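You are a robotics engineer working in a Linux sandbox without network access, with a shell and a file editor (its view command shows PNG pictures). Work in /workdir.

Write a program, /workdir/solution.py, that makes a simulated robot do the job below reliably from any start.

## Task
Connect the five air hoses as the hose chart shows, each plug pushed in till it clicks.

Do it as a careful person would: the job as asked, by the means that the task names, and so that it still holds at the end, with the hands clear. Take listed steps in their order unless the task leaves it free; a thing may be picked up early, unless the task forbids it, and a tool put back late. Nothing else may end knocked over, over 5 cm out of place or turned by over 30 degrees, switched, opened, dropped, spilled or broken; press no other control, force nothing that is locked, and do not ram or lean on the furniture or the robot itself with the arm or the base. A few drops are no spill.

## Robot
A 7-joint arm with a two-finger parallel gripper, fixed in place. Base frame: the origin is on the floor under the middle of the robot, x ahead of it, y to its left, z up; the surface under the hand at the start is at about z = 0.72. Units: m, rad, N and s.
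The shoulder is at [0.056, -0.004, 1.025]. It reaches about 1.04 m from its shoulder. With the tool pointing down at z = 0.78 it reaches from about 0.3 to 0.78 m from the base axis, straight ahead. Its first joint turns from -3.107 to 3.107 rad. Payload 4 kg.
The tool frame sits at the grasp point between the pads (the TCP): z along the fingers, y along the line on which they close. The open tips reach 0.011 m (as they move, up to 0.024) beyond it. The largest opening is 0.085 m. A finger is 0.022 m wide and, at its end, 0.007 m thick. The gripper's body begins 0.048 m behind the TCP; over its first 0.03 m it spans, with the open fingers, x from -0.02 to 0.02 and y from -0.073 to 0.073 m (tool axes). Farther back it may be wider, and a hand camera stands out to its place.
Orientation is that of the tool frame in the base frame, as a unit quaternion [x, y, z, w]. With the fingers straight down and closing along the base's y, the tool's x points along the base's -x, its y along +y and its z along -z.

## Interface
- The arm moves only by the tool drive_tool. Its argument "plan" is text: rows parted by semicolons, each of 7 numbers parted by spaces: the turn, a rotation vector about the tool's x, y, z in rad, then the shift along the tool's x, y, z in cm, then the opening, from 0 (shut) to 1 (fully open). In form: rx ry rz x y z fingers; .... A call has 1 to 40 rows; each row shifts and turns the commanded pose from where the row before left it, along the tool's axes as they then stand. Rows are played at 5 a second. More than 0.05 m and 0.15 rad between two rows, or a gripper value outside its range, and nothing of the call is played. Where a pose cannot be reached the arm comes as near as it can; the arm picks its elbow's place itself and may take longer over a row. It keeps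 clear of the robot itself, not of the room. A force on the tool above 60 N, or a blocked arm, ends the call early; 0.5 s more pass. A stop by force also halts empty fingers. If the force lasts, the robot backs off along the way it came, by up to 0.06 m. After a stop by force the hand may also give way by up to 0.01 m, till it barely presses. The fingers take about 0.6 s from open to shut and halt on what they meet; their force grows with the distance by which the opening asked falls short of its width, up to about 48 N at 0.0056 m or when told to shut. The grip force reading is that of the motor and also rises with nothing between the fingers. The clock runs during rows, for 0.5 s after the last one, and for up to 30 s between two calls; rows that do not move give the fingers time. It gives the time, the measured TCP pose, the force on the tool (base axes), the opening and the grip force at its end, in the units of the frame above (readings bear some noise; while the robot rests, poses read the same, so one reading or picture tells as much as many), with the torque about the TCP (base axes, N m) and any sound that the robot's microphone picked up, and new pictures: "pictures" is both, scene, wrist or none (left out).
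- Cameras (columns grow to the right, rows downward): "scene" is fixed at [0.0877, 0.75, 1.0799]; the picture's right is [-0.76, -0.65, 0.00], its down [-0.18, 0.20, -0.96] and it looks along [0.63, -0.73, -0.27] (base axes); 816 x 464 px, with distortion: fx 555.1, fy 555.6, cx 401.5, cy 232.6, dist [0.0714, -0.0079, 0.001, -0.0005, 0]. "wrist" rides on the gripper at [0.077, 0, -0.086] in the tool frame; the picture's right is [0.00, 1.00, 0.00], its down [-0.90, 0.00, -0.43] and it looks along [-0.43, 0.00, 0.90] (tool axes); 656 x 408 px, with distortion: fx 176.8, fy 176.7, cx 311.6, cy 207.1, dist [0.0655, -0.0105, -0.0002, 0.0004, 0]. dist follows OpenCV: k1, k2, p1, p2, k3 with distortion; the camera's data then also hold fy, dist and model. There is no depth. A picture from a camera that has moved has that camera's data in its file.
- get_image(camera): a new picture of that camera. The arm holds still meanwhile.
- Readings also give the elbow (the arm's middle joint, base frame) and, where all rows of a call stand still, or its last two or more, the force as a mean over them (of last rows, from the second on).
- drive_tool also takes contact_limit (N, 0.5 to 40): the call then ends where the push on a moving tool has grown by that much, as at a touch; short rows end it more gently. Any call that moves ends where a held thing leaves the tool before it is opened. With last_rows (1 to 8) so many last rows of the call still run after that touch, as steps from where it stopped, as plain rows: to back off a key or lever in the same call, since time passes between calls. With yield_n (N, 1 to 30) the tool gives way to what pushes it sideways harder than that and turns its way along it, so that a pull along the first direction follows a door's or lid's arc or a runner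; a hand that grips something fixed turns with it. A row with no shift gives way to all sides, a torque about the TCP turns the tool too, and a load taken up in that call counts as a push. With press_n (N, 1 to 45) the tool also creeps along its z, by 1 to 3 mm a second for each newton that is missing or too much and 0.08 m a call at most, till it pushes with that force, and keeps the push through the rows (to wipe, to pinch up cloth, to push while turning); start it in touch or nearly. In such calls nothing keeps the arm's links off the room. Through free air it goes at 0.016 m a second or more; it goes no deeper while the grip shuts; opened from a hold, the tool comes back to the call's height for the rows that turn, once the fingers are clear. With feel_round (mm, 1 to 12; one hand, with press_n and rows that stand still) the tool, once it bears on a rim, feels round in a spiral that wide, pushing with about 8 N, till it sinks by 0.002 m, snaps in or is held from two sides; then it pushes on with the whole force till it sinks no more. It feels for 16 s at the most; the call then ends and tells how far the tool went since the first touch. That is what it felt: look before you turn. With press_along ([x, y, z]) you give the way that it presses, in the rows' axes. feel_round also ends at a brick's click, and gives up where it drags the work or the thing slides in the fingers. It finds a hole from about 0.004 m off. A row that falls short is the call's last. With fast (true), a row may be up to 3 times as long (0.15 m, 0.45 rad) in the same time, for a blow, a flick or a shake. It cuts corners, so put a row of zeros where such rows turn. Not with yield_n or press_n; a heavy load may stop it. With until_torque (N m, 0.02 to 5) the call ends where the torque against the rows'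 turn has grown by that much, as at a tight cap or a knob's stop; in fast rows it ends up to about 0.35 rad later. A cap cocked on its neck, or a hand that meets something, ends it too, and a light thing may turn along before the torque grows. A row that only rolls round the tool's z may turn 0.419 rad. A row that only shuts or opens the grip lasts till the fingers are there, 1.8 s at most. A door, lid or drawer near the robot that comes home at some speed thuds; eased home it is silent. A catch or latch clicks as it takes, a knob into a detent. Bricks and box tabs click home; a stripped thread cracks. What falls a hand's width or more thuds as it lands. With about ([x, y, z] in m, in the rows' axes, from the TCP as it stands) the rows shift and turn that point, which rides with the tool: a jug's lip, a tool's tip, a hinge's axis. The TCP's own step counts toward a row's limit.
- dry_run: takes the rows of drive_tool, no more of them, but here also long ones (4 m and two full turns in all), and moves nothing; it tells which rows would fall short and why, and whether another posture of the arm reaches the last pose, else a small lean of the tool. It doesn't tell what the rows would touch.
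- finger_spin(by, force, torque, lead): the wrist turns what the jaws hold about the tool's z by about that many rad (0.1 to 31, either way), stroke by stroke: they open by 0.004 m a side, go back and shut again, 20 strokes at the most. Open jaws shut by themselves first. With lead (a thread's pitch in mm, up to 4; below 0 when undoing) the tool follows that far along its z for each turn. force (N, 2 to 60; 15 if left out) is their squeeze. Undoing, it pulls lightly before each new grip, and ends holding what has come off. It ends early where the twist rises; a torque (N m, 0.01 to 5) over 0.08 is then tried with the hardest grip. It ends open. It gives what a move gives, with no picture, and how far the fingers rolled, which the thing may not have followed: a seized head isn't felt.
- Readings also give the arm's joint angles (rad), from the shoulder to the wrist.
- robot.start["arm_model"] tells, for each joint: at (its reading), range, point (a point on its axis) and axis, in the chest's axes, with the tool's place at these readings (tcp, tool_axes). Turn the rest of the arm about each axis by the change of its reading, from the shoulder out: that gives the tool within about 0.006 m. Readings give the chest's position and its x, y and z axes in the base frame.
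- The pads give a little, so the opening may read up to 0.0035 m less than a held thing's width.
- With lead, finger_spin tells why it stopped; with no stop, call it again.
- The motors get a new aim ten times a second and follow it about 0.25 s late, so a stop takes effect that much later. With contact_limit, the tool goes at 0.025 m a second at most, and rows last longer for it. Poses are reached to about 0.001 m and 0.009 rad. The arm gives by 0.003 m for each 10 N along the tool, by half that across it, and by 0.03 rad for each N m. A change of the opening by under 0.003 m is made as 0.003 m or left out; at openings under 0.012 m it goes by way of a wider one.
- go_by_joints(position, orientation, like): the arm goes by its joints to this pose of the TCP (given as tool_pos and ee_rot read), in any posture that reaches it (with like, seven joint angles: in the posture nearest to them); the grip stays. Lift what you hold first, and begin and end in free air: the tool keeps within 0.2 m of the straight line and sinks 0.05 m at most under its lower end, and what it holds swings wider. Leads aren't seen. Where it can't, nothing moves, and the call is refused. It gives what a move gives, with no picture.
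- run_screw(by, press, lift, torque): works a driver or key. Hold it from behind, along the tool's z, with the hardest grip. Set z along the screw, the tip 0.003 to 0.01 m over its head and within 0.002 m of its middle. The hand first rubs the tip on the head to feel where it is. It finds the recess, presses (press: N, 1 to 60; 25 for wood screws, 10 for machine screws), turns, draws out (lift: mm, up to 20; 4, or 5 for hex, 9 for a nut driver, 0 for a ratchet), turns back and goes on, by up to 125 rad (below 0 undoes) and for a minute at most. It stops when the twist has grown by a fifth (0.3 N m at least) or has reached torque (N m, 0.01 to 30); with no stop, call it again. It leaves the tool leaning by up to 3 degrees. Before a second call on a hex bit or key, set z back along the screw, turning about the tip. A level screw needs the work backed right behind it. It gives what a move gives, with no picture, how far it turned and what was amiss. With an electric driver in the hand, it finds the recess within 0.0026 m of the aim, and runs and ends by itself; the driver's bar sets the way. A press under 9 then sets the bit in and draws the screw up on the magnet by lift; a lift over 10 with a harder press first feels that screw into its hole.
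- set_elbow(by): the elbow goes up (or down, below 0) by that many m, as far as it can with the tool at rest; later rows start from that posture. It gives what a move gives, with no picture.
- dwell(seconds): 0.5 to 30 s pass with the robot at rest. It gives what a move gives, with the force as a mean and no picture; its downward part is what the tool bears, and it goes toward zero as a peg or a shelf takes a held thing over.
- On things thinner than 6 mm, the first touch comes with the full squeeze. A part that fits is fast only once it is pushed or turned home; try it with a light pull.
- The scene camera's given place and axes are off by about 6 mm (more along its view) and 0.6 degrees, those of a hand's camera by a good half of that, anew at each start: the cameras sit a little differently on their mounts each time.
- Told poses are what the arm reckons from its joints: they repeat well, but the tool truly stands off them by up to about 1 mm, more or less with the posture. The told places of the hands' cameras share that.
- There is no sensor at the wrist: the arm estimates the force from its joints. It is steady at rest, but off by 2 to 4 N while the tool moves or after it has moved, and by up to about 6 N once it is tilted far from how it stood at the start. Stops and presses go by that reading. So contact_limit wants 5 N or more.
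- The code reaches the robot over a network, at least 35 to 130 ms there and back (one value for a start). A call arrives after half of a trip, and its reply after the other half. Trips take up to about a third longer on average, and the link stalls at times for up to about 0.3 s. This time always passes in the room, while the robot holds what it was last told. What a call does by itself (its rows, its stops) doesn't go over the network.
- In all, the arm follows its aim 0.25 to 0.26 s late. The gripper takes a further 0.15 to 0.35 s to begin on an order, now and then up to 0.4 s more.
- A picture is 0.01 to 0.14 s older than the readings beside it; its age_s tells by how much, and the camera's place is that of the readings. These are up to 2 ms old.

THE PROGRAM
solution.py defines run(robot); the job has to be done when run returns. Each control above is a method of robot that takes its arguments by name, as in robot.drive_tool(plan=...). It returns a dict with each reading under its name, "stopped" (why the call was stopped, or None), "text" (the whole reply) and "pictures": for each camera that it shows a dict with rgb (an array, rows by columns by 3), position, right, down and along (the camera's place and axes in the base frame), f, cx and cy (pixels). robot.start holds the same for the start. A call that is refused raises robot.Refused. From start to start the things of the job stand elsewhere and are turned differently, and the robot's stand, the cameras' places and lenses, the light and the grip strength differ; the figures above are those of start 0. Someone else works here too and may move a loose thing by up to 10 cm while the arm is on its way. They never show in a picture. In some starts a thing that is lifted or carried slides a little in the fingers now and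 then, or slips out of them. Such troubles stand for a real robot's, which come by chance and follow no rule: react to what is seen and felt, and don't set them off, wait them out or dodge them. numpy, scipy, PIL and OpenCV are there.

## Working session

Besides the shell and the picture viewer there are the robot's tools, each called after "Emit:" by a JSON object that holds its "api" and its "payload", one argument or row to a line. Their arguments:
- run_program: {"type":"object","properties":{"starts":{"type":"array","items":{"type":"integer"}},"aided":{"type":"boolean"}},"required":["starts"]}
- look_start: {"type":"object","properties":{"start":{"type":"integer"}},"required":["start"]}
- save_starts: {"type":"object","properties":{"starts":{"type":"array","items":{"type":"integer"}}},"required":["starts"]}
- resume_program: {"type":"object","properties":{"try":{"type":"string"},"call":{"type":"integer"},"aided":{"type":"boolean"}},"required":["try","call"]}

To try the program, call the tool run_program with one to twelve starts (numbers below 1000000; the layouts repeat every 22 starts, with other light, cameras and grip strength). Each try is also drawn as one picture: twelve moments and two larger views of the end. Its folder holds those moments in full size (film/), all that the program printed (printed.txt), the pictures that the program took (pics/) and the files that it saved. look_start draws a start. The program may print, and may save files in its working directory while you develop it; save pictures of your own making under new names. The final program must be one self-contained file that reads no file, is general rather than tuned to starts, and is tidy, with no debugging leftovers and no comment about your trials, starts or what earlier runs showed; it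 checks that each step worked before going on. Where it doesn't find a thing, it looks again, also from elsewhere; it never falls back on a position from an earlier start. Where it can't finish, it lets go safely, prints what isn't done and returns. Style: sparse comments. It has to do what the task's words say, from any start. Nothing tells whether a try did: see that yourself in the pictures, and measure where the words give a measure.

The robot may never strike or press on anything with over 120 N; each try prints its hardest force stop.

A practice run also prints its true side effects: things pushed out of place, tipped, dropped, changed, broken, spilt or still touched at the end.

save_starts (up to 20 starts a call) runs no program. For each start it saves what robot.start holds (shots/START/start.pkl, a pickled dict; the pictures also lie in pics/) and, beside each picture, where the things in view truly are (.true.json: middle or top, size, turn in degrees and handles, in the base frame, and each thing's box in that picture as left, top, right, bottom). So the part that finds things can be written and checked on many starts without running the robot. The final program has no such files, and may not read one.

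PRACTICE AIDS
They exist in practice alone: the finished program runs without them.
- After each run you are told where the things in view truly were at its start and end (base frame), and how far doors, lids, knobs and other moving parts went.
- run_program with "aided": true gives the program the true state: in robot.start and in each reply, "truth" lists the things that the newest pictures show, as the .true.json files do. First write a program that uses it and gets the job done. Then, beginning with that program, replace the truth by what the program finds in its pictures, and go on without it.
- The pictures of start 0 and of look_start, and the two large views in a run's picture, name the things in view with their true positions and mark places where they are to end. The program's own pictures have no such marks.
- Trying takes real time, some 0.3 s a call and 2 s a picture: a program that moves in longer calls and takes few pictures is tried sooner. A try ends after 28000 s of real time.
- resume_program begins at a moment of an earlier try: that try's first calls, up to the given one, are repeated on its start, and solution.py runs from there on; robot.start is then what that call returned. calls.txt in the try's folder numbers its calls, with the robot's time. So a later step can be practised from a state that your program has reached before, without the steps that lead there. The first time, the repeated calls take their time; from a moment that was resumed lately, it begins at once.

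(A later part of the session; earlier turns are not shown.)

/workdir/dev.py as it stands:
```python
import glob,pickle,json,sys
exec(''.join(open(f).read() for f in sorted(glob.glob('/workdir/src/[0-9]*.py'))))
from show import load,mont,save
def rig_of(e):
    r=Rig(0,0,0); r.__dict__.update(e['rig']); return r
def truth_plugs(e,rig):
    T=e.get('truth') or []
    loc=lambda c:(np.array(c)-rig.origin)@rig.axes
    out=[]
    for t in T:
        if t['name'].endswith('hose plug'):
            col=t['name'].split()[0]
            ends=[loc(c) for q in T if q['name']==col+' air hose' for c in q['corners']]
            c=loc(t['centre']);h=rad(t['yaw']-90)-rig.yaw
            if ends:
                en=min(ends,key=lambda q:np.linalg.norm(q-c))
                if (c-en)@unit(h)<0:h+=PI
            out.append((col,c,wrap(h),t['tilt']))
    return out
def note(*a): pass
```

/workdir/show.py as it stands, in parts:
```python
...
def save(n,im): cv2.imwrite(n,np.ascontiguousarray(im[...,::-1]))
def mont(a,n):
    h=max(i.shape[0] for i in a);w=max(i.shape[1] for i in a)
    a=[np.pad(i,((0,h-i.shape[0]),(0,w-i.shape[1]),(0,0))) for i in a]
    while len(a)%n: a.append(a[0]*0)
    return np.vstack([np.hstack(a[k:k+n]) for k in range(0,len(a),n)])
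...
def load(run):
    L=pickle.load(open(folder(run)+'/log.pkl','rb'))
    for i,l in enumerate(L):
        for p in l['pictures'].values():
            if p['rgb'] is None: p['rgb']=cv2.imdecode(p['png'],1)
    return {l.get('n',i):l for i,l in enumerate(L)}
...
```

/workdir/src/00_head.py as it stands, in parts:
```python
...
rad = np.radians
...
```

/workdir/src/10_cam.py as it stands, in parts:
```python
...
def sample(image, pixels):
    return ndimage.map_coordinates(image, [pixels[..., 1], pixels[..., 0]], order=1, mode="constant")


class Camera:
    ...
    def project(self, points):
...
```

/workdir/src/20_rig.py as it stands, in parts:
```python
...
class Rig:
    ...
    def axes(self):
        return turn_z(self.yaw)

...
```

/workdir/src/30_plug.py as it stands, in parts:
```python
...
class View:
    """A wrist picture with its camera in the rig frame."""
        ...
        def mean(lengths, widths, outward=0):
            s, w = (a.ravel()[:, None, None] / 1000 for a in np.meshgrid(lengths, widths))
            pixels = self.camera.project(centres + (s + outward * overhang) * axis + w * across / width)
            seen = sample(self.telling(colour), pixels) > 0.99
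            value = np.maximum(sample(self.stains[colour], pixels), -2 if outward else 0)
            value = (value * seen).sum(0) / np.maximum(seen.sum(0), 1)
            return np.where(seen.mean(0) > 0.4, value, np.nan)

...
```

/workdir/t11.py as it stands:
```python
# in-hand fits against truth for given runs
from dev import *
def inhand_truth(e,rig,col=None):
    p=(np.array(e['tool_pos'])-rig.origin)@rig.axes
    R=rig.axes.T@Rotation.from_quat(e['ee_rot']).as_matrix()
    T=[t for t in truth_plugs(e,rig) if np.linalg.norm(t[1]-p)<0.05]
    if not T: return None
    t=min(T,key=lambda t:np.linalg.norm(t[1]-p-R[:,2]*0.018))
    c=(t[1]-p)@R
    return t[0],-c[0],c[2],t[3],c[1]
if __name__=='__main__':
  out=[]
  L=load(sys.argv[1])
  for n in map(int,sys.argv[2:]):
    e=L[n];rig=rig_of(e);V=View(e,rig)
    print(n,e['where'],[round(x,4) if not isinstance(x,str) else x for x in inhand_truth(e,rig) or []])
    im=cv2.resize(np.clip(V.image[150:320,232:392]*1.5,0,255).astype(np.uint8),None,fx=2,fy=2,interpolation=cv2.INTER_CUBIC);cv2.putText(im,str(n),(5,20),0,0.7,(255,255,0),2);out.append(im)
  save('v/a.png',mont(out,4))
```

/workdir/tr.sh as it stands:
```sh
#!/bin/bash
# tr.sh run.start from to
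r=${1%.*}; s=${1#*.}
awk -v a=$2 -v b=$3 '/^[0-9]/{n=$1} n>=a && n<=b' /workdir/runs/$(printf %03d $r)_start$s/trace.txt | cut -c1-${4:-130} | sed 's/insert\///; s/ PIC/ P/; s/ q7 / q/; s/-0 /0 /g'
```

```bash
cd /workdir && python3 - <<'EOF'
from show import load
import numpy as np
L=load('13.20')
for n in (150,170,180,181,182,186,187,188,189,190,191,194,199,200):
    if n in L: print(n,np.round(L[n]['joint angles'],1),np.round(L[n]['elbow'],2))
EOF
python3 show.py 13.17 3 h230 h232 13.20 h190 h194 h240 h242
```

```text
150 [-0.1  0.4 -0.5  2.   0.3  0.7  2.5] [ 0.24 -0.02  1.4 ]
170 [-0.4  0.6 -0.6  2.5  2.   0.3  1.2] [ 0.28 -0.11  1.37]
180 [ 0.7  0.5  1.   2.2  2.6 -0.8  0.7] [0.22 0.12 1.39]
181 [ 0.1  0.9  1.7  1.6  2.2 -1.6 -1.6] [0.4  0.02 1.27]
182 [ 0.   1.   1.6  1.9  2.1 -1.4 -1.3] [0.42 0.   1.24]
186 [ 0.1  1.1  1.3  2.3  1.8 -1.1 -0.8] [0.44 0.03 1.2 ]
187 [ 0.1  1.1  1.4  2.3  1.8 -1.1 -0.8] [0.44 0.03 1.21]
188 [-0.4  1.1  1.4  2.5  1.8 -1.1 -0.3] [ 0.4  -0.15  1.22]
189 [-0.1  0.9  1.7  2.2  2.2 -1.3 -0.9] [ 0.39 -0.04  1.28]
190 [ 0.1  0.8  1.8  1.4  2.3 -1.8 -1.7] [0.36 0.02 1.32]
191 [ 0.1  1.   2.1  1.5  2.1 -2.1 -3.1] [0.42 0.01 1.24]
194 [ 0.1  0.8  1.5  1.6  2.3 -1.5 -1.7] [0.37 0.01 1.31]
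199 [-0.2  1.1  1.2  1.9  1.9 -1.1 -1.2] [ 0.43 -0.08  1.2 ]
200 [-0.1  0.7  1.5  1.3  2.4 -1.7 -1.7] [ 0.35 -0.04  1.33]
```

View /workdir/v/a.png

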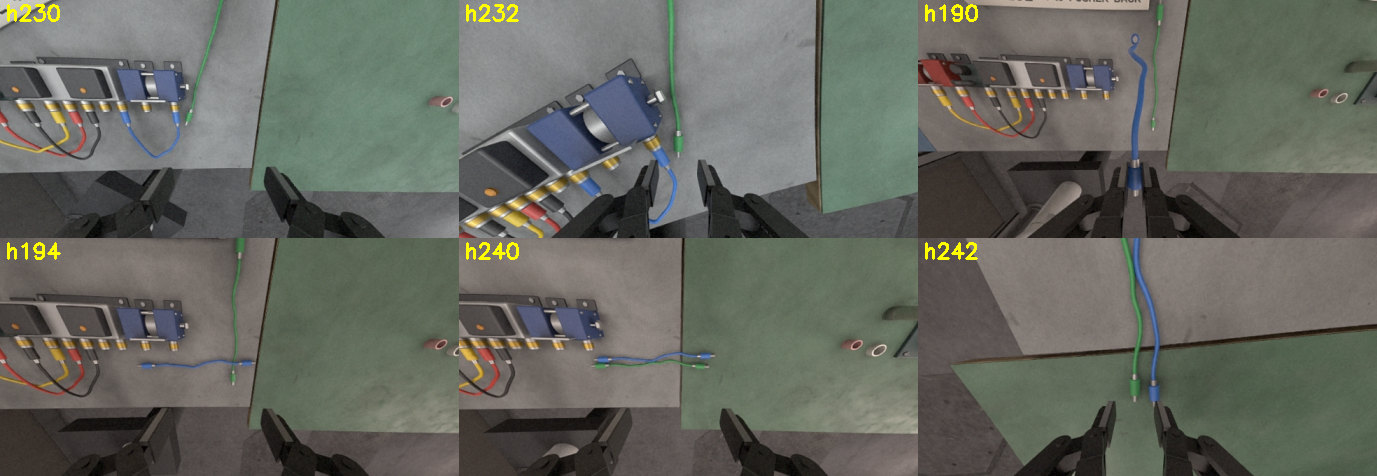

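```bash
cd /workdir && cat > post.py <<'EOF'
from show import load,glob
import numpy as np,sys
for run in sys.argv[1:]:
    L=load(run);o=[]
    Q=np.array([e['joint angles'] for e in L.values()])
    for n,e in L.items():
        if e['where'].endswith('let_go') and e['pictures']: o.append('%.1f/%.1f/%.1f'%tuple(e['joint angles'][4:]))
    print(run,'max|q|',np.abs(Q).max(0).round(1),' '.join(o))
EOF
python3 post.py 13.1 13.6 13.10 13.13 13.17 13.20; grep -h "seat" runs/013*/trace.txt | grep -v "^[0-9]" | grep -v black | awk '$3=="True"{printf "%s ",$4}'; echo;  grep -h "hose \[" runs/013*/trace.txt | awk '{printf "%s ",$(NF-2)"/"$(NF-1)}'; ./tr.sh 13.1 16 22 | cut -c1-110
```

```text
13.1 max|q| [1.9 1.1 1.3 2.2 1.1 1.8 2.8] 0.1/0.9/2.7 0.4/0.9/2.7 0.3/1.0/2.4 0.5/0.9/2.6 0.3/0.9/2.6 0.5/0.9/2.8 -0.6/1.0/-2.3 -0.6/1.0/-2.4 -0.5/1.0/-2.4 -0.6/1.0/-2.5
13.6 max|q| [1.4 1.2 1.8 2.5 1.5 1.8 2.8] 1.1/1.3/1.7 1.0/1.2/2.4 -0.2/0.7/-2.6 -0.5/0.8/-2.7 -0.5/0.8/-2.1 -0.7/0.9/-2.3 -0.7/1.1/-1.8 -0.7/1.0/-1.8 -0.6/0.9/-1.9 -0.7/0.9/-2.0
13.10 max|q| [1.5 0.9 1.2 2.5 1.3 1.6 2.8] 0.6/0.8/2.3 0.8/0.9/2.5 -0.2/0.7/-2.6 -0.5/0.7/-2.7 0.1/0.7/2.6 0.5/0.8/2.8 -0.5/0.9/-2.0 -0.6/0.9/-2.1 -0.5/0.9/-2.1 -0.6/0.9/-2.1
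13.13 max|q| [1.7 1.2 1.7 2.5 2.2 1.8 3. ] -0.5/0.9/-2.4 -0.7/1.0/-2.7 -0.5/0.9/-2.4 -0.6/0.9/-2.5 1.1/1.4/1.8 1.0/1.3/2.3 0.1/0.9/-2.6 -0.1/0.8/-2.6 -0.0/0.9/-2.6 -0.1/0.8/-2.7
13.17 max|q| [1.9 0.9 1.1 2.4 1.2 1.6 2.6] 0.4/0.9/2.3 0.6/0.9/2.5 0.5/1.0/2.2 0.6/0.9/2.4 0.5/0.9/2.4 0.6/0.9/2.6 -0.3/0.9/-2.4 -0.5/0.8/-2.5
13.20 max|q| [1.5 1.3 2.1 2.5 2.6 2.1 3.1] -0.0/0.8/2.5 0.3/0.7/2.7 0.2/0.8/2.4 0.5/0.7/2.6 0.3/0.7/2.5 2.6/-0.8/0.7
0.0012 0.0056 0.0164 0.0105 0.0054 0.0160 0.0079 0.0068 0.0014 0.0065 0.0040 0.0066 0.0127 0.0067 0.0108 0.0078 0.0056 0.0079 0.0044 0.0061 0.0173 0.0119 0.0058 0.0210 0.0092 0.0060 0.0229 0.0088 0.0061 0.0014 0.0059 0.0232 0.0068 0.0067 0.0152 0.0088 0.0060 0.0230 0.0113 0.0062 0.0231 0.0064 0.0062 0.0207 0.0051 0.0063 0.0064 0.0060 0.0061 0.0057 0.0058 0.0183 0.0118 0.0063 0.0161 0.0099 0.0067 0.0023 0.0063 0.0003 
q7/-0.3 q7/-0.2 q7/-0.3 q7/-0.2 q7/-0.2 171/1.0 -1]/q7 -1]/q7 -1]/q7 q7/-0.6 q7/-0.6 q7/-0.4 -174/1.0 0]/q7 -0]/q7 -0]/q7 q7/-0.6 q7/-0.7 q7/-0.1 -176/1.0 -2]/q7 -1]/q7 -0]/q7 q7/0.6 q7/0.7 q7/0.5 170/1.0 1]/q7 -0]/q7 -0]/q7 q7/0.6 q7/0.7 q7/0.3 -172/1.0 -1]/q7 -2]/q7 -2]/q7 q7/-0.8 q7/-1.0 q7/-0.5 177/1.0 2]/q7 2]/q7 2]/q7 q7/-0.8 q7/-1.0 q7/0.3 -170/1.0 2]/q7 2]/q7 1]/q7 q7/-0.6 q7/-0.7 q7/-0.3 q7/-0.4 q7/-0.4 -170/1.0 2]/q7 2]/q7 2]/q7 q7/0.9 q7/1.0 q7/0.8 -168/1.0 1]/q7 2]/q7 2]/q7 q7/0.9 q7/1.0 q7/0.8 -172/1.0 3]/q7 2]/q7 2]/q7 q7/-0.4 q7/-0.5 q7/0.3 -169/0.99 1]/q7 1]/q7 1]/q7 q7/-0.4 q7/-0.5 q7/0.3 177/1.0 0]/q7 -1]/q7 -1]/q7 q7/-0.5 q7/-0.5 q7/-1.2 q7/-1.4 q7/-1.0 -174/1.0 1]/q7 3]/q7 1]/q7 q7/0.5 q7/0.4 q7/0.2 -163/1.0 2]/q7 2]/q7 2]/q7 q7/0.5 q7/0.5 q7/0.2 -168/0.98 1]/q7 0]/q7 1]/q7 q7/-0.5 q7/-0.5 q7/-0.5 -172/1.0 0]/q7 0]/q7 -1]/q7 q7/-0.7 q7/-0.8 q7/-0.6 -177/1.0 -0]/q7 -2]/q7 -0]/q7 q7/-0.7 q7/-0.8 q7/-0.3 -168/1.0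 1]/q7 0]/q7 0]/q7 q7/0.6 q7/0.7 q7/0.4 -163/1.0 1]/q7 0]/q7 1]/q7 q7/0.6 q7/0.7 q7/0.6 q7/0.7 q7/0.6 q7/0.7 at/60 at/60 q7/-0.5 q7/-0.5 q7/-0.4 -173/1.0 -0]/q7 1]/q7 0]/q7 q7/-0.7 q7/-0.8 q7/-0.5 -168/1.0 0]/q7 0]/q7 0]/q7 q7/-0.8 q7/-0.9 q7/-0.5 -163/1.0 0]/q7 0]/q7 1]/q7 q7/-1.6 q7/-1.3 q7/-1.7 q7/-1.4 q7/-1.7 q7/-1.4 q7/-1.8 q7/-1.5 q7/-1.7 q7/-1.4 q7/-1.7 q7/-1.4 q7/-1.7 q7/-1.4 q7/-1.8 q7/-1.5 q7/-1.6 q7/-1.4 q7/-1.7 q7/-1.4 q7/-1.8 q7/-1.5 q7/-1.6 q7/-1.4 q7/-1.7 q7/-1.4 q7/-1.8 q7/-1.5 q7/-1.6 q7/-1.4 q7/-0.9 q7/-1.2 q7/-0.9 -180/1.0 1]/q7 1]/q7 1]/q7 q7/-0.8 q7/-1.0 q7/0.4 -178/1.0 -1]/q7 1]/q7 1]/q7 q7/-0.5 q7/-0.6 q7/0.7 168/1.0 -1]/q7 -2]/q7 -2]/q7 q7/1.0 q7/1.2 q7/1.1 -163/1.0 -1]/q7 -0]/q7 0]/q7 q7/1.0 q7/1.2 q7/0.9 174/1.0 -0]/q7 -1]/q7 -1]/q7 16 45s next_hose [-0.0203 0.3606 0.9806] 180 0 0 w85.2 F[0 -1 -2] q-0.3 P
17 46s next_hose [-0.0900 0.3597 0.8705] -180 0 0 w85.2 F[-1 0 -1] q-0.2 P
  plugs yellow [([-0.097, 0.321], -179, 0.88)]
  cost yellow 0.44 covered 0 grip 0.44
  plugs red [([-0.079, 0.469], 95, 0.97)]
  cost red 1.06 covered 1 grip 0.06
  plugs black [([-0.141, 0.425], -178, 0.56)]
  cost black 2.4 covered 3 grip 0.0
18 52s take [-0.0905 0.3206 0.8095] -179 0 0 w39.6 F[0 0 0] q-0.1 P
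  plugs yellow [([-0.098, 0.32], -178, 0.89)]
19 54s take [-0.0954 0.3204 0.7699] -178 0 0 w29.5 F[-1 0 0] q-0.0 
20 55s take [-0.0960 0.3200 0.7446] -178 0 0 w29.5 F[-1 -1 -0] q-0.0 
21 57s take [-0.0957 0.3207 0.7455] -178 0 0 w14.9 F[0 -1 -1] q-0.0 P
  seat yellow True 0.0012 0.0174 -5.2 0.92 T 0.0009 0.0175 -4
  MISHAP yellow the plug is not well between the fingers
22 60s recover [-0.0957 0.3207 0.7455] -178 0 0 w24.0 F[-1 -1 -1] q-0.0 
```

```bash
cd /workdir && cat > mkblack.py <<'EOF'
# collects in-hand pictures of a colour with the truth
from dev import *
from t11 import inhand_truth
import os
col=sys.argv[1];D=[]
for f in sorted(glob.glob('runs/*/log.pkl')):
    r,s=f.split('/')[1].split('_start')
    if int(r)<10 or int(r) in (11,12): continue
    L=load(f'{r}.{s}')
    for n,e in L.items():
        if e['pictures'] and 0.0125<e['gripper_width']<0.0165 and e['grasp_force']>10 and e.get('truth') and not any(w in e['where'] for w in('lift','push')):
            rig=rig_of(e);t=inhand_truth(e,rig)
            if t and t[0]==col and abs(t[4])<0.003:
                a=Rotation.from_quat(e['ee_rot']).as_matrix();pt=-Rotation.from_matrix(rig.axes.T@a*[-1,1,-1]).as_euler('ZYX')[1]
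                e=dict(e,truth=None);e['pictures']['wrist'].pop('png')
                D.append((f'{int(r)}.{s}:{n}',e,(t[1],t[2],rad(t[3]-90)-pt),e['tool_pos'][2]<0.755))
pickle.dump(D,open(f'{col}.pkl','wb'));print(len(D))
EOF
python3 mkblack.py black; cat > t13.py <<'EOF'
from dev import *
D=pickle.load(open('black.pkl','rb'))
out=[];seen=set()
for name,e,t,rest in D:
    key=(name.split(':')[0],e['where'],round(t[0],3))
    if key in seen or name.startswith('10.0') and len(out)>4: continue
    seen.add(key)
    V=View(e,rig_of(e))
    im=V.image[185:305,282:342];im=np.clip(im/np.percentile(im,97)*230,0,255).astype(np.uint8)
    im=cv2.resize(im,None,fx=2,fy=2,interpolation=cv2.INTER_CUBIC);cv2.putText(im,name,(2,10),0,0.4,(255,255,0),1);out.append(im)
print(len(out));save('v/a.png',mont(out[:52],13))
EOF
python3 t13.py
```

```text
60
40
```

View /workdir/v/a.png

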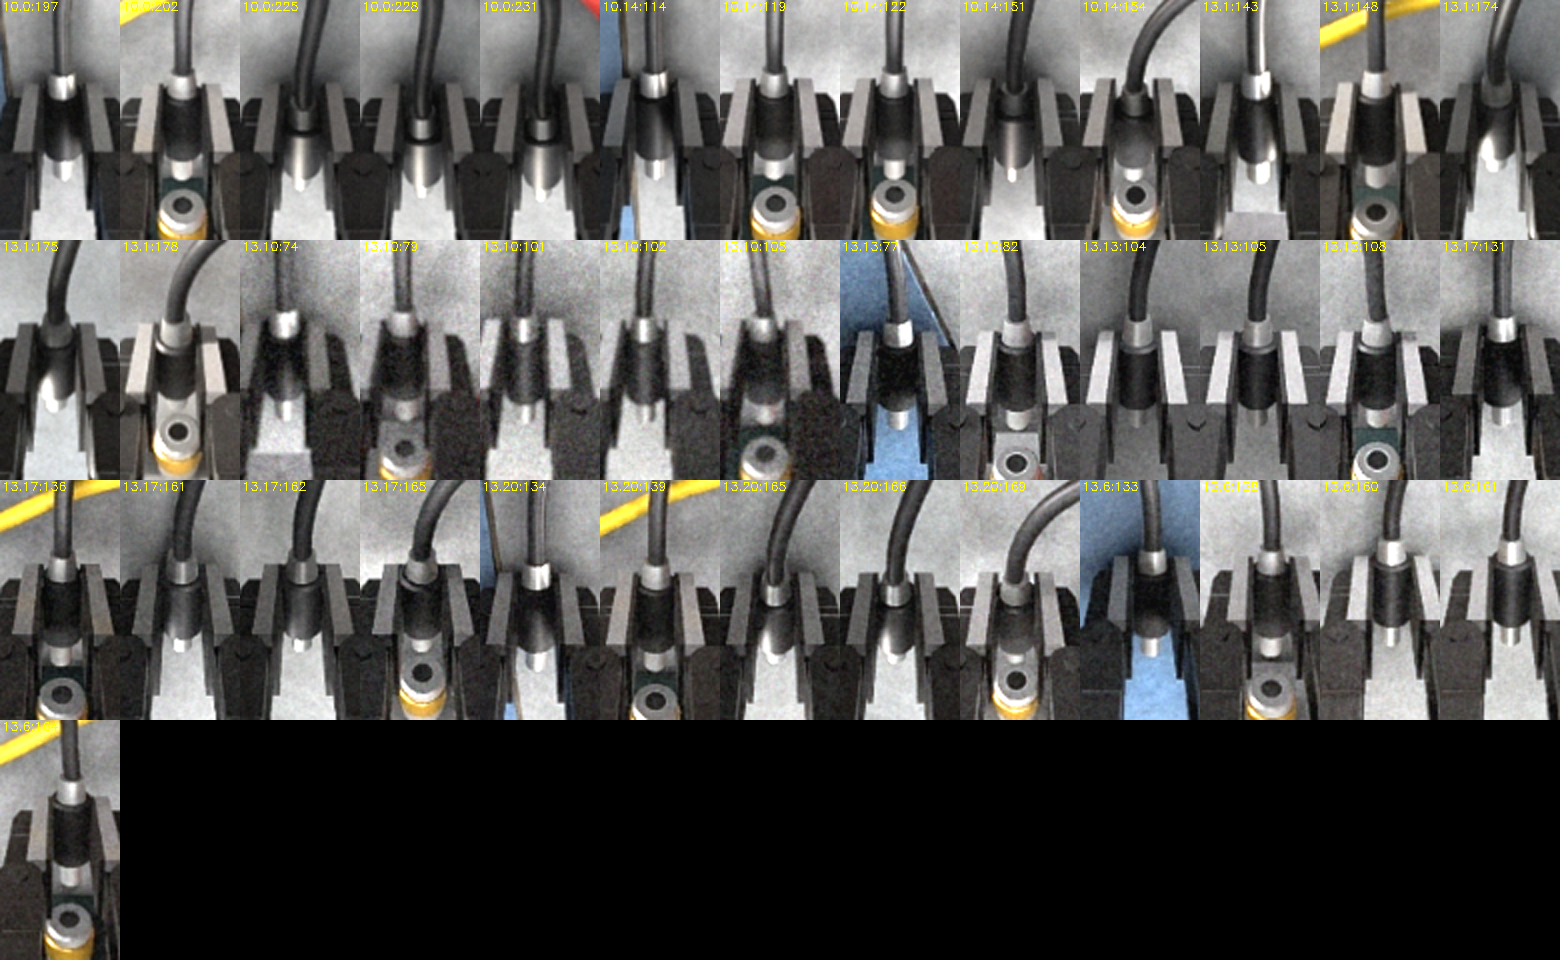

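```bash
cd /workdir && cat > t14.py <<'EOF'
from dev import *
D=pickle.load(open('black.pkl','rb'))
RIMS=[(-0.0241,0.003,1),(-0.0148,0.0044,-1),(0.0099,0.0074,1),(0.0235,0.0028,0),(-0.0148,0.0074,0)]
def slope(V,s0=0.8,s1=2.5,k=0.8):
    light=np.log(V.image.mean(2)+10)
    return ndimage.gaussian_filter(light,(s0,1.0),order=(1,0))-k*ndimage.gaussian_filter(light,(s1,1.0),order=(1,0))
def rim(V,G,s,r,ahead,beyond,pitch,spread=1.0):
    a=np.linspace(-spread,spread,9).reshape(-1,*[1]*np.ndim(ahead))
    x=-ahead-s*np.cos(pitch)+r*np.cos(a)*np.sin(pitch);z=beyond-s*np.sin(pitch)-r*np.cos(a)*np.cos(pitch)
    P=np.stack(np.broadcast_arrays(x,r*np.sin(a),z),-1)
    return sample(G,V.in_hand.project(P)).mean(0)
if __name__=='__main__':
  ds=np.arange(-0.004,0.0041,0.0004)
  R=np.zeros((len(D),len(RIMS),len(ds)))
  for i,(name,e,t,rest) in enumerate(D):
    V=View(e,rig_of(e));G=slope(V)
    for k,(s,r,sg) in enumerate(RIMS):
        R[i,k]=[rim(V,G,s+d,r,*t) for d in ds]
  np.set_printoptions(linewidth=200,suppress=True)
  print((ds*1000).round(1))
  for k in range(len(RIMS)):
    print(RIMS[k]);print((R[:,k].mean(0)*100).round(0).astype(int));print((np.abs(R[:,k]).mean(0)*100).round(0).astype(int))
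    sg=RIMS[k][2];pk=(R[:,k]*sg if sg else np.abs(R[:,k]))
    print(' peak pos pct',np.percentile(ds[pk.argmax(1)]*1000,[5,25,50,75,95]).round(1),'height',np.percentile(pk.max(1)*100,[5,25,50,75,95]).round(0))
EOF
python3 t14.py
```

```text
[-4.  -3.6 -3.2 -2.8 -2.4 -2.  -1.6 -1.2 -0.8 -0.4  0.   0.4  0.8  1.2  1.6  2.   2.4  2.8  3.2  3.6  4. ]
(-0.0241, 0.003, 1)
[-1 -1 -2 -3 -3 -4 -3 -2  0  3  7 10 11 10  8  6  4  2  0 -1 -1]
[ 1  2  2  3  3  4  4  4  5  6  9 11 11 10  9  7  7  6  5  4  3]
 peak pos pct [-0.4  0.4  1.2  1.7  2.8] height [ 7. 13. 16. 21. 26.]
(-0.0148, 0.0044, -1)
[  0   0   1   2   2   2   0  -3  -6  -9 -10 -10  -8  -6  -4  -3  -2  -1   1   2   3]
[ 1  1  2  2  3  2  3  5  8 10 11 10 10  9  8  8  7  7  6  5  4]
 peak pos pct [-0.8 -0.1  0.4  1.6  2.4] height [11. 13. 17. 21. 26.]
(0.0099, 0.0074, 1)
[-1 -1 -2 -2 -1  0  2  4  7  9 10 10  8  6  5  3  1  0  0 -1 -1]
[ 1  2  2  2  2  2  3  5  8  9 10 10  8  6  5  4  4  3  3  3  2]
 peak pos pct [-0.8 -0.1  0.4  1.2  2.8] height [ 6. 10. 13. 16. 21.]
(0.0235, 0.0028, 0)
[ 3  3  3  2  2  1  0 -1 -3 -5 -6 -7 -7 -7 -6 -5 -4 -3 -2 -1 -1]
[5 4 3 3 3 2 2 3 4 5 7 8 8 7 6 6 6 6 5 5 4]
 peak pos pct [-4.  -3.6  0.   0.8  1.6] height [ 2.  4. 10. 17. 33.]
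(-0.0148, 0.0074, 0)
[-2 -3 -5 -6 -5 -4 -3 -1  0  0  0  1  1  1  2  2  2  1  1  1  0]
[3 4 5 6 7 7 6 5 5 5 5 5 5 4 3 2 2 2 1 1 1]
 peak pos pct [-4.  -2.8 -2.  -0.8  0.4] height [ 7.  9. 11. 14. 19.]
```

```bash
cd /workdir; ls; wc -l src/*.py dbg.py; cat build.sh; cat src/00_head.py src/10_cam.py src/15_mask.py
```

```text
b1.py
ba0.py
black.pkl
build.sh
coarse.py
dbg.py
dev.py
exp1.py
exp2.py
exp_head.py
lay.py
lib.py
mkblack.py
pics
post.py
resume.py
runs
shots
show.py
solution.py
src
start0
t1.py
t10.py
t11.py
t12.py
t13.py
t14.py
t2.py
t3.py
t4.py
t5.py
t6.py
t7.py
t8.py
t9.py
tq.py
tr.sh
v
z2.py
   27 src/00_head.py
   88 src/10_cam.py
   34 src/15_mask.py
  107 src/20_rig.py
  215 src/30_plug.py
  123 src/40_arm.py
  481 src/50_job.py
   57 dbg.py
 1132 total
cd /workdir; cat src/[0-9]*.py dbg.py > solution.py; python3 -m pyflakes solution.py 2>/dev/null | head; python3 -c "import ast;ast.parse(open('solution.py').read())"
"""Connects the five air hoses to the test rig as the hose chart shows.

Rig frame: origin under the mouth of port P, u into the ports, v to the left, z up from the floor.
A pose is (u, v, z, yaw, pitch, roll); yaw is the way that a held plug points.
"""
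import cv2
import numpy as np
from scipy import ndimage
from scipy.optimize import least_squares, minimize, nnls
from scipy.spatial.transform import Rotation

PI = np.pi
rad = np.radians

PORTS = {"OPEN": 0.258, "SHUT": 0.198, "AIR": 0.126, "1": 0.072, "2": 0.036, "P": 0.0,
         "3": -0.036, "4": -0.072, "PUSH": -0.125, "BACK": -0.189}
CHART = {"black": ("P", "AIR"), "yellow": ("1", "OPEN"), "red": ("2", "SHUT"),
         "green": ("3", "PUSH"), "blue": ("4", "BACK")}
TABLE_Z = 0.72
PORT_HEIGHT = 0.040
FULL_OPEN = 0.085
SHOULDER = np.array([0.06, 0.0, 1.025])
HAND_LENGTH = 0.3095
WRIST_TORQUE = 9.5
NEAREST, FARTHEST = 0.25, 0.715
EDGE = -0.193
GRIP_BEHIND = 0.006


def unit(angle):
    return np.array([np.cos(angle), np.sin(angle), 0.0])


def wrap(angle):
    return (angle + PI) % (2 * PI) - PI


def turn_z(angle):
    return Rotation.from_euler("z", angle).as_matrix()


def tool_axes(pose):
    yaw, pitch, roll = pose[3:]
    return Rotation.from_euler("ZYX", [yaw, -pitch, roll]).as_matrix() * [-1, 1, -1]


def tip_reach(opening):
    """How far the finger tips stand beyond the TCP."""
    return 0.024 - 0.057 + np.sqrt(0.057 ** 2 - (opening / 2 - 0.006) ** 2)


def sample(image, pixels):
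    return ndimage.map_coordinates(image, [pixels[..., 1], pixels[..., 0]], order=1, mode="constant")


class Camera:
    def __init__(self, picture, position, axes):
        self.picture, self.position, self.axes = picture, position, axes
        self.focal = np.array([picture["f"], picture.get("fy", picture["f"])])
        self.centre = np.array([picture["cx"], picture["cy"]])
        self.dist = np.array(picture.get("dist", np.zeros(5)), float)

    @classmethod
    def told(cls, picture):
        axes = np.array([picture["right"], picture["down"], picture["along"]], float).T
        return cls(picture, np.array(picture["position"], float), Rotation.from_matrix(axes).as_matrix())

    def remounted(self, mount):
        return Camera(self.picture, self.position + self.axes @ mount[:3],
                      self.axes @ Rotation.from_rotvec(mount[3:]).as_matrix())

    def within(self, origin, axes):
        return Camera(self.picture, (self.position - origin) @ axes, axes.T @ self.axes)

    def project(self, points):
        c = (np.asarray(points) - self.position) @ self.axes
        depth = np.maximum(c[..., 2], 1e-6)
        x, y = c[..., 0] / depth, c[..., 1] / depth
        r2 = x * x + y * y
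        k1, k2, p1, p2, k3 = self.dist
        r2c = np.minimum(r2, 4.5)
        gain = 1 + r2c * (k1 + r2c * (k2 + r2c * k3))
        bent = np.stack([x * gain + 2 * p1 * x * y + p2 * (r2 + 2 * x * x),
                         y * gain + 2 * p2 * x * y + p1 * (r2 + 2 * y * y)], -1)
        return np.where((r2 < 4.5)[..., None], bent * self.focal + self.centre, -99.0)

    def rays(self, pixels):
        matrix = np.array([[self.focal[0], 0, self.centre[0]], [0, self.focal[1], self.centre[1]], [0, 0, 1]])
        flat = cv2.undistortPoints(np.asarray(pixels, float).reshape(-1, 1, 2), matrix, self.dist)[:, 0]
        return (np.c_[flat, np.ones(len(flat))] @ self.axes.T).reshape(*np.shape(pixels)[:-1], 3)


def white_balanced(rgb):
    image = rgb.astype(np.float32) + 4
    logs = np.log(image)
    tint = np.stack([logs[..., 0] - logs[..., 1], logs[..., 2] - logs[..., 1]], -1)
    tint = tint[(image.mean(2) > 45) & (image.max(2) < 240)][::7]
    cast = np.zeros(2)
    for reach in (0.25, 0.15, 0.1, 0.07):
        near = tint[np.linalg.norm(tint - cast, axis=1) < reach]
        if len(near) > 100:
            cast = np.median(near, axis=0)
    return image * np.exp([-cast[0], 0, -cast[1]]).astype(np.float32)


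def hues(image):
    r, g, b = image[..., 0], image[..., 1], image[..., 2]
    top = image.max(2) + 10
    return {"red": (r - np.maximum(g, b)) / top, "blue": (b - np.maximum(r, g)) / top,
            "yellow": (np.minimum(r, g) - b) / top, "green": (g - np.maximum(r, b)) / top}


def grid(xs, ys, z):
    x, y = np.meshgrid(xs, ys, indexing="ij")
    return np.stack([x, y, np.full_like(x, z)], -1)


LENS_PLACE = np.array([0.0772, 0.0, -0.0862])
LENS_AXES = np.array([[0, -0.9022, -0.4313], [1, 0, 0], [0, -0.4313, 0.9022]])


def hand_camera(reply, mount):
    """The wrist camera in the tool frame."""
    return Camera(reply["pictures"]["wrist"], LENS_PLACE, LENS_AXES).remounted(mount)


def gripper_parts(opening):
    """Points in the tool frame whose hulls hold the parts of the gripper."""
    gap, tip = opening / 2, tip_reach(min(opening, FULL_OPEN))
    parts = [((0.0115, gap, gap + 0.008, tip), (0.0115, gap, gap + 0.008, tip - 0.04)),
             ((0.012, gap + 0.005, gap + 0.016, tip - 0.012), (0.016, gap + 0.002, gap + 0.026, tip - 0.045)),
             ((0.02, gap - 0.001, gap + 0.036, tip - 0.042), (0.02, min(gap, 0.012), 0.08, -0.075)),
             ((0.02, -0.01, 0.04, -0.05), (0.035, -0.01, 0.04, -0.075))]
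    for part in parts:
        for side in (-1, 1):
            ends = np.array([[(x * half, side * y, z) for x in (-1, 0, 1) for y in (inner, outer)]
                             for half, inner, outer, z in part])
            yield np.concatenate([ends[0] + t * (ends[1] - ends[0]) for t in np.linspace(0, 1, 11)])


def finger_free(reply, mount):
    """1 where the wrist picture is not hidden by the gripper."""
    camera = hand_camera(reply, mount)
    free = np.ones(camera.picture["rgb"].shape[:2], np.float32)
    for points in gripper_parts(reply["gripper_width"]):
        pixels = camera.project(points)
        cv2.fillConvexPoly(free, cv2.convexHull(np.round(pixels[pixels[:, 0] != -99]).astype(np.int32)), 0)
    free[330:] = 0
    return free
```

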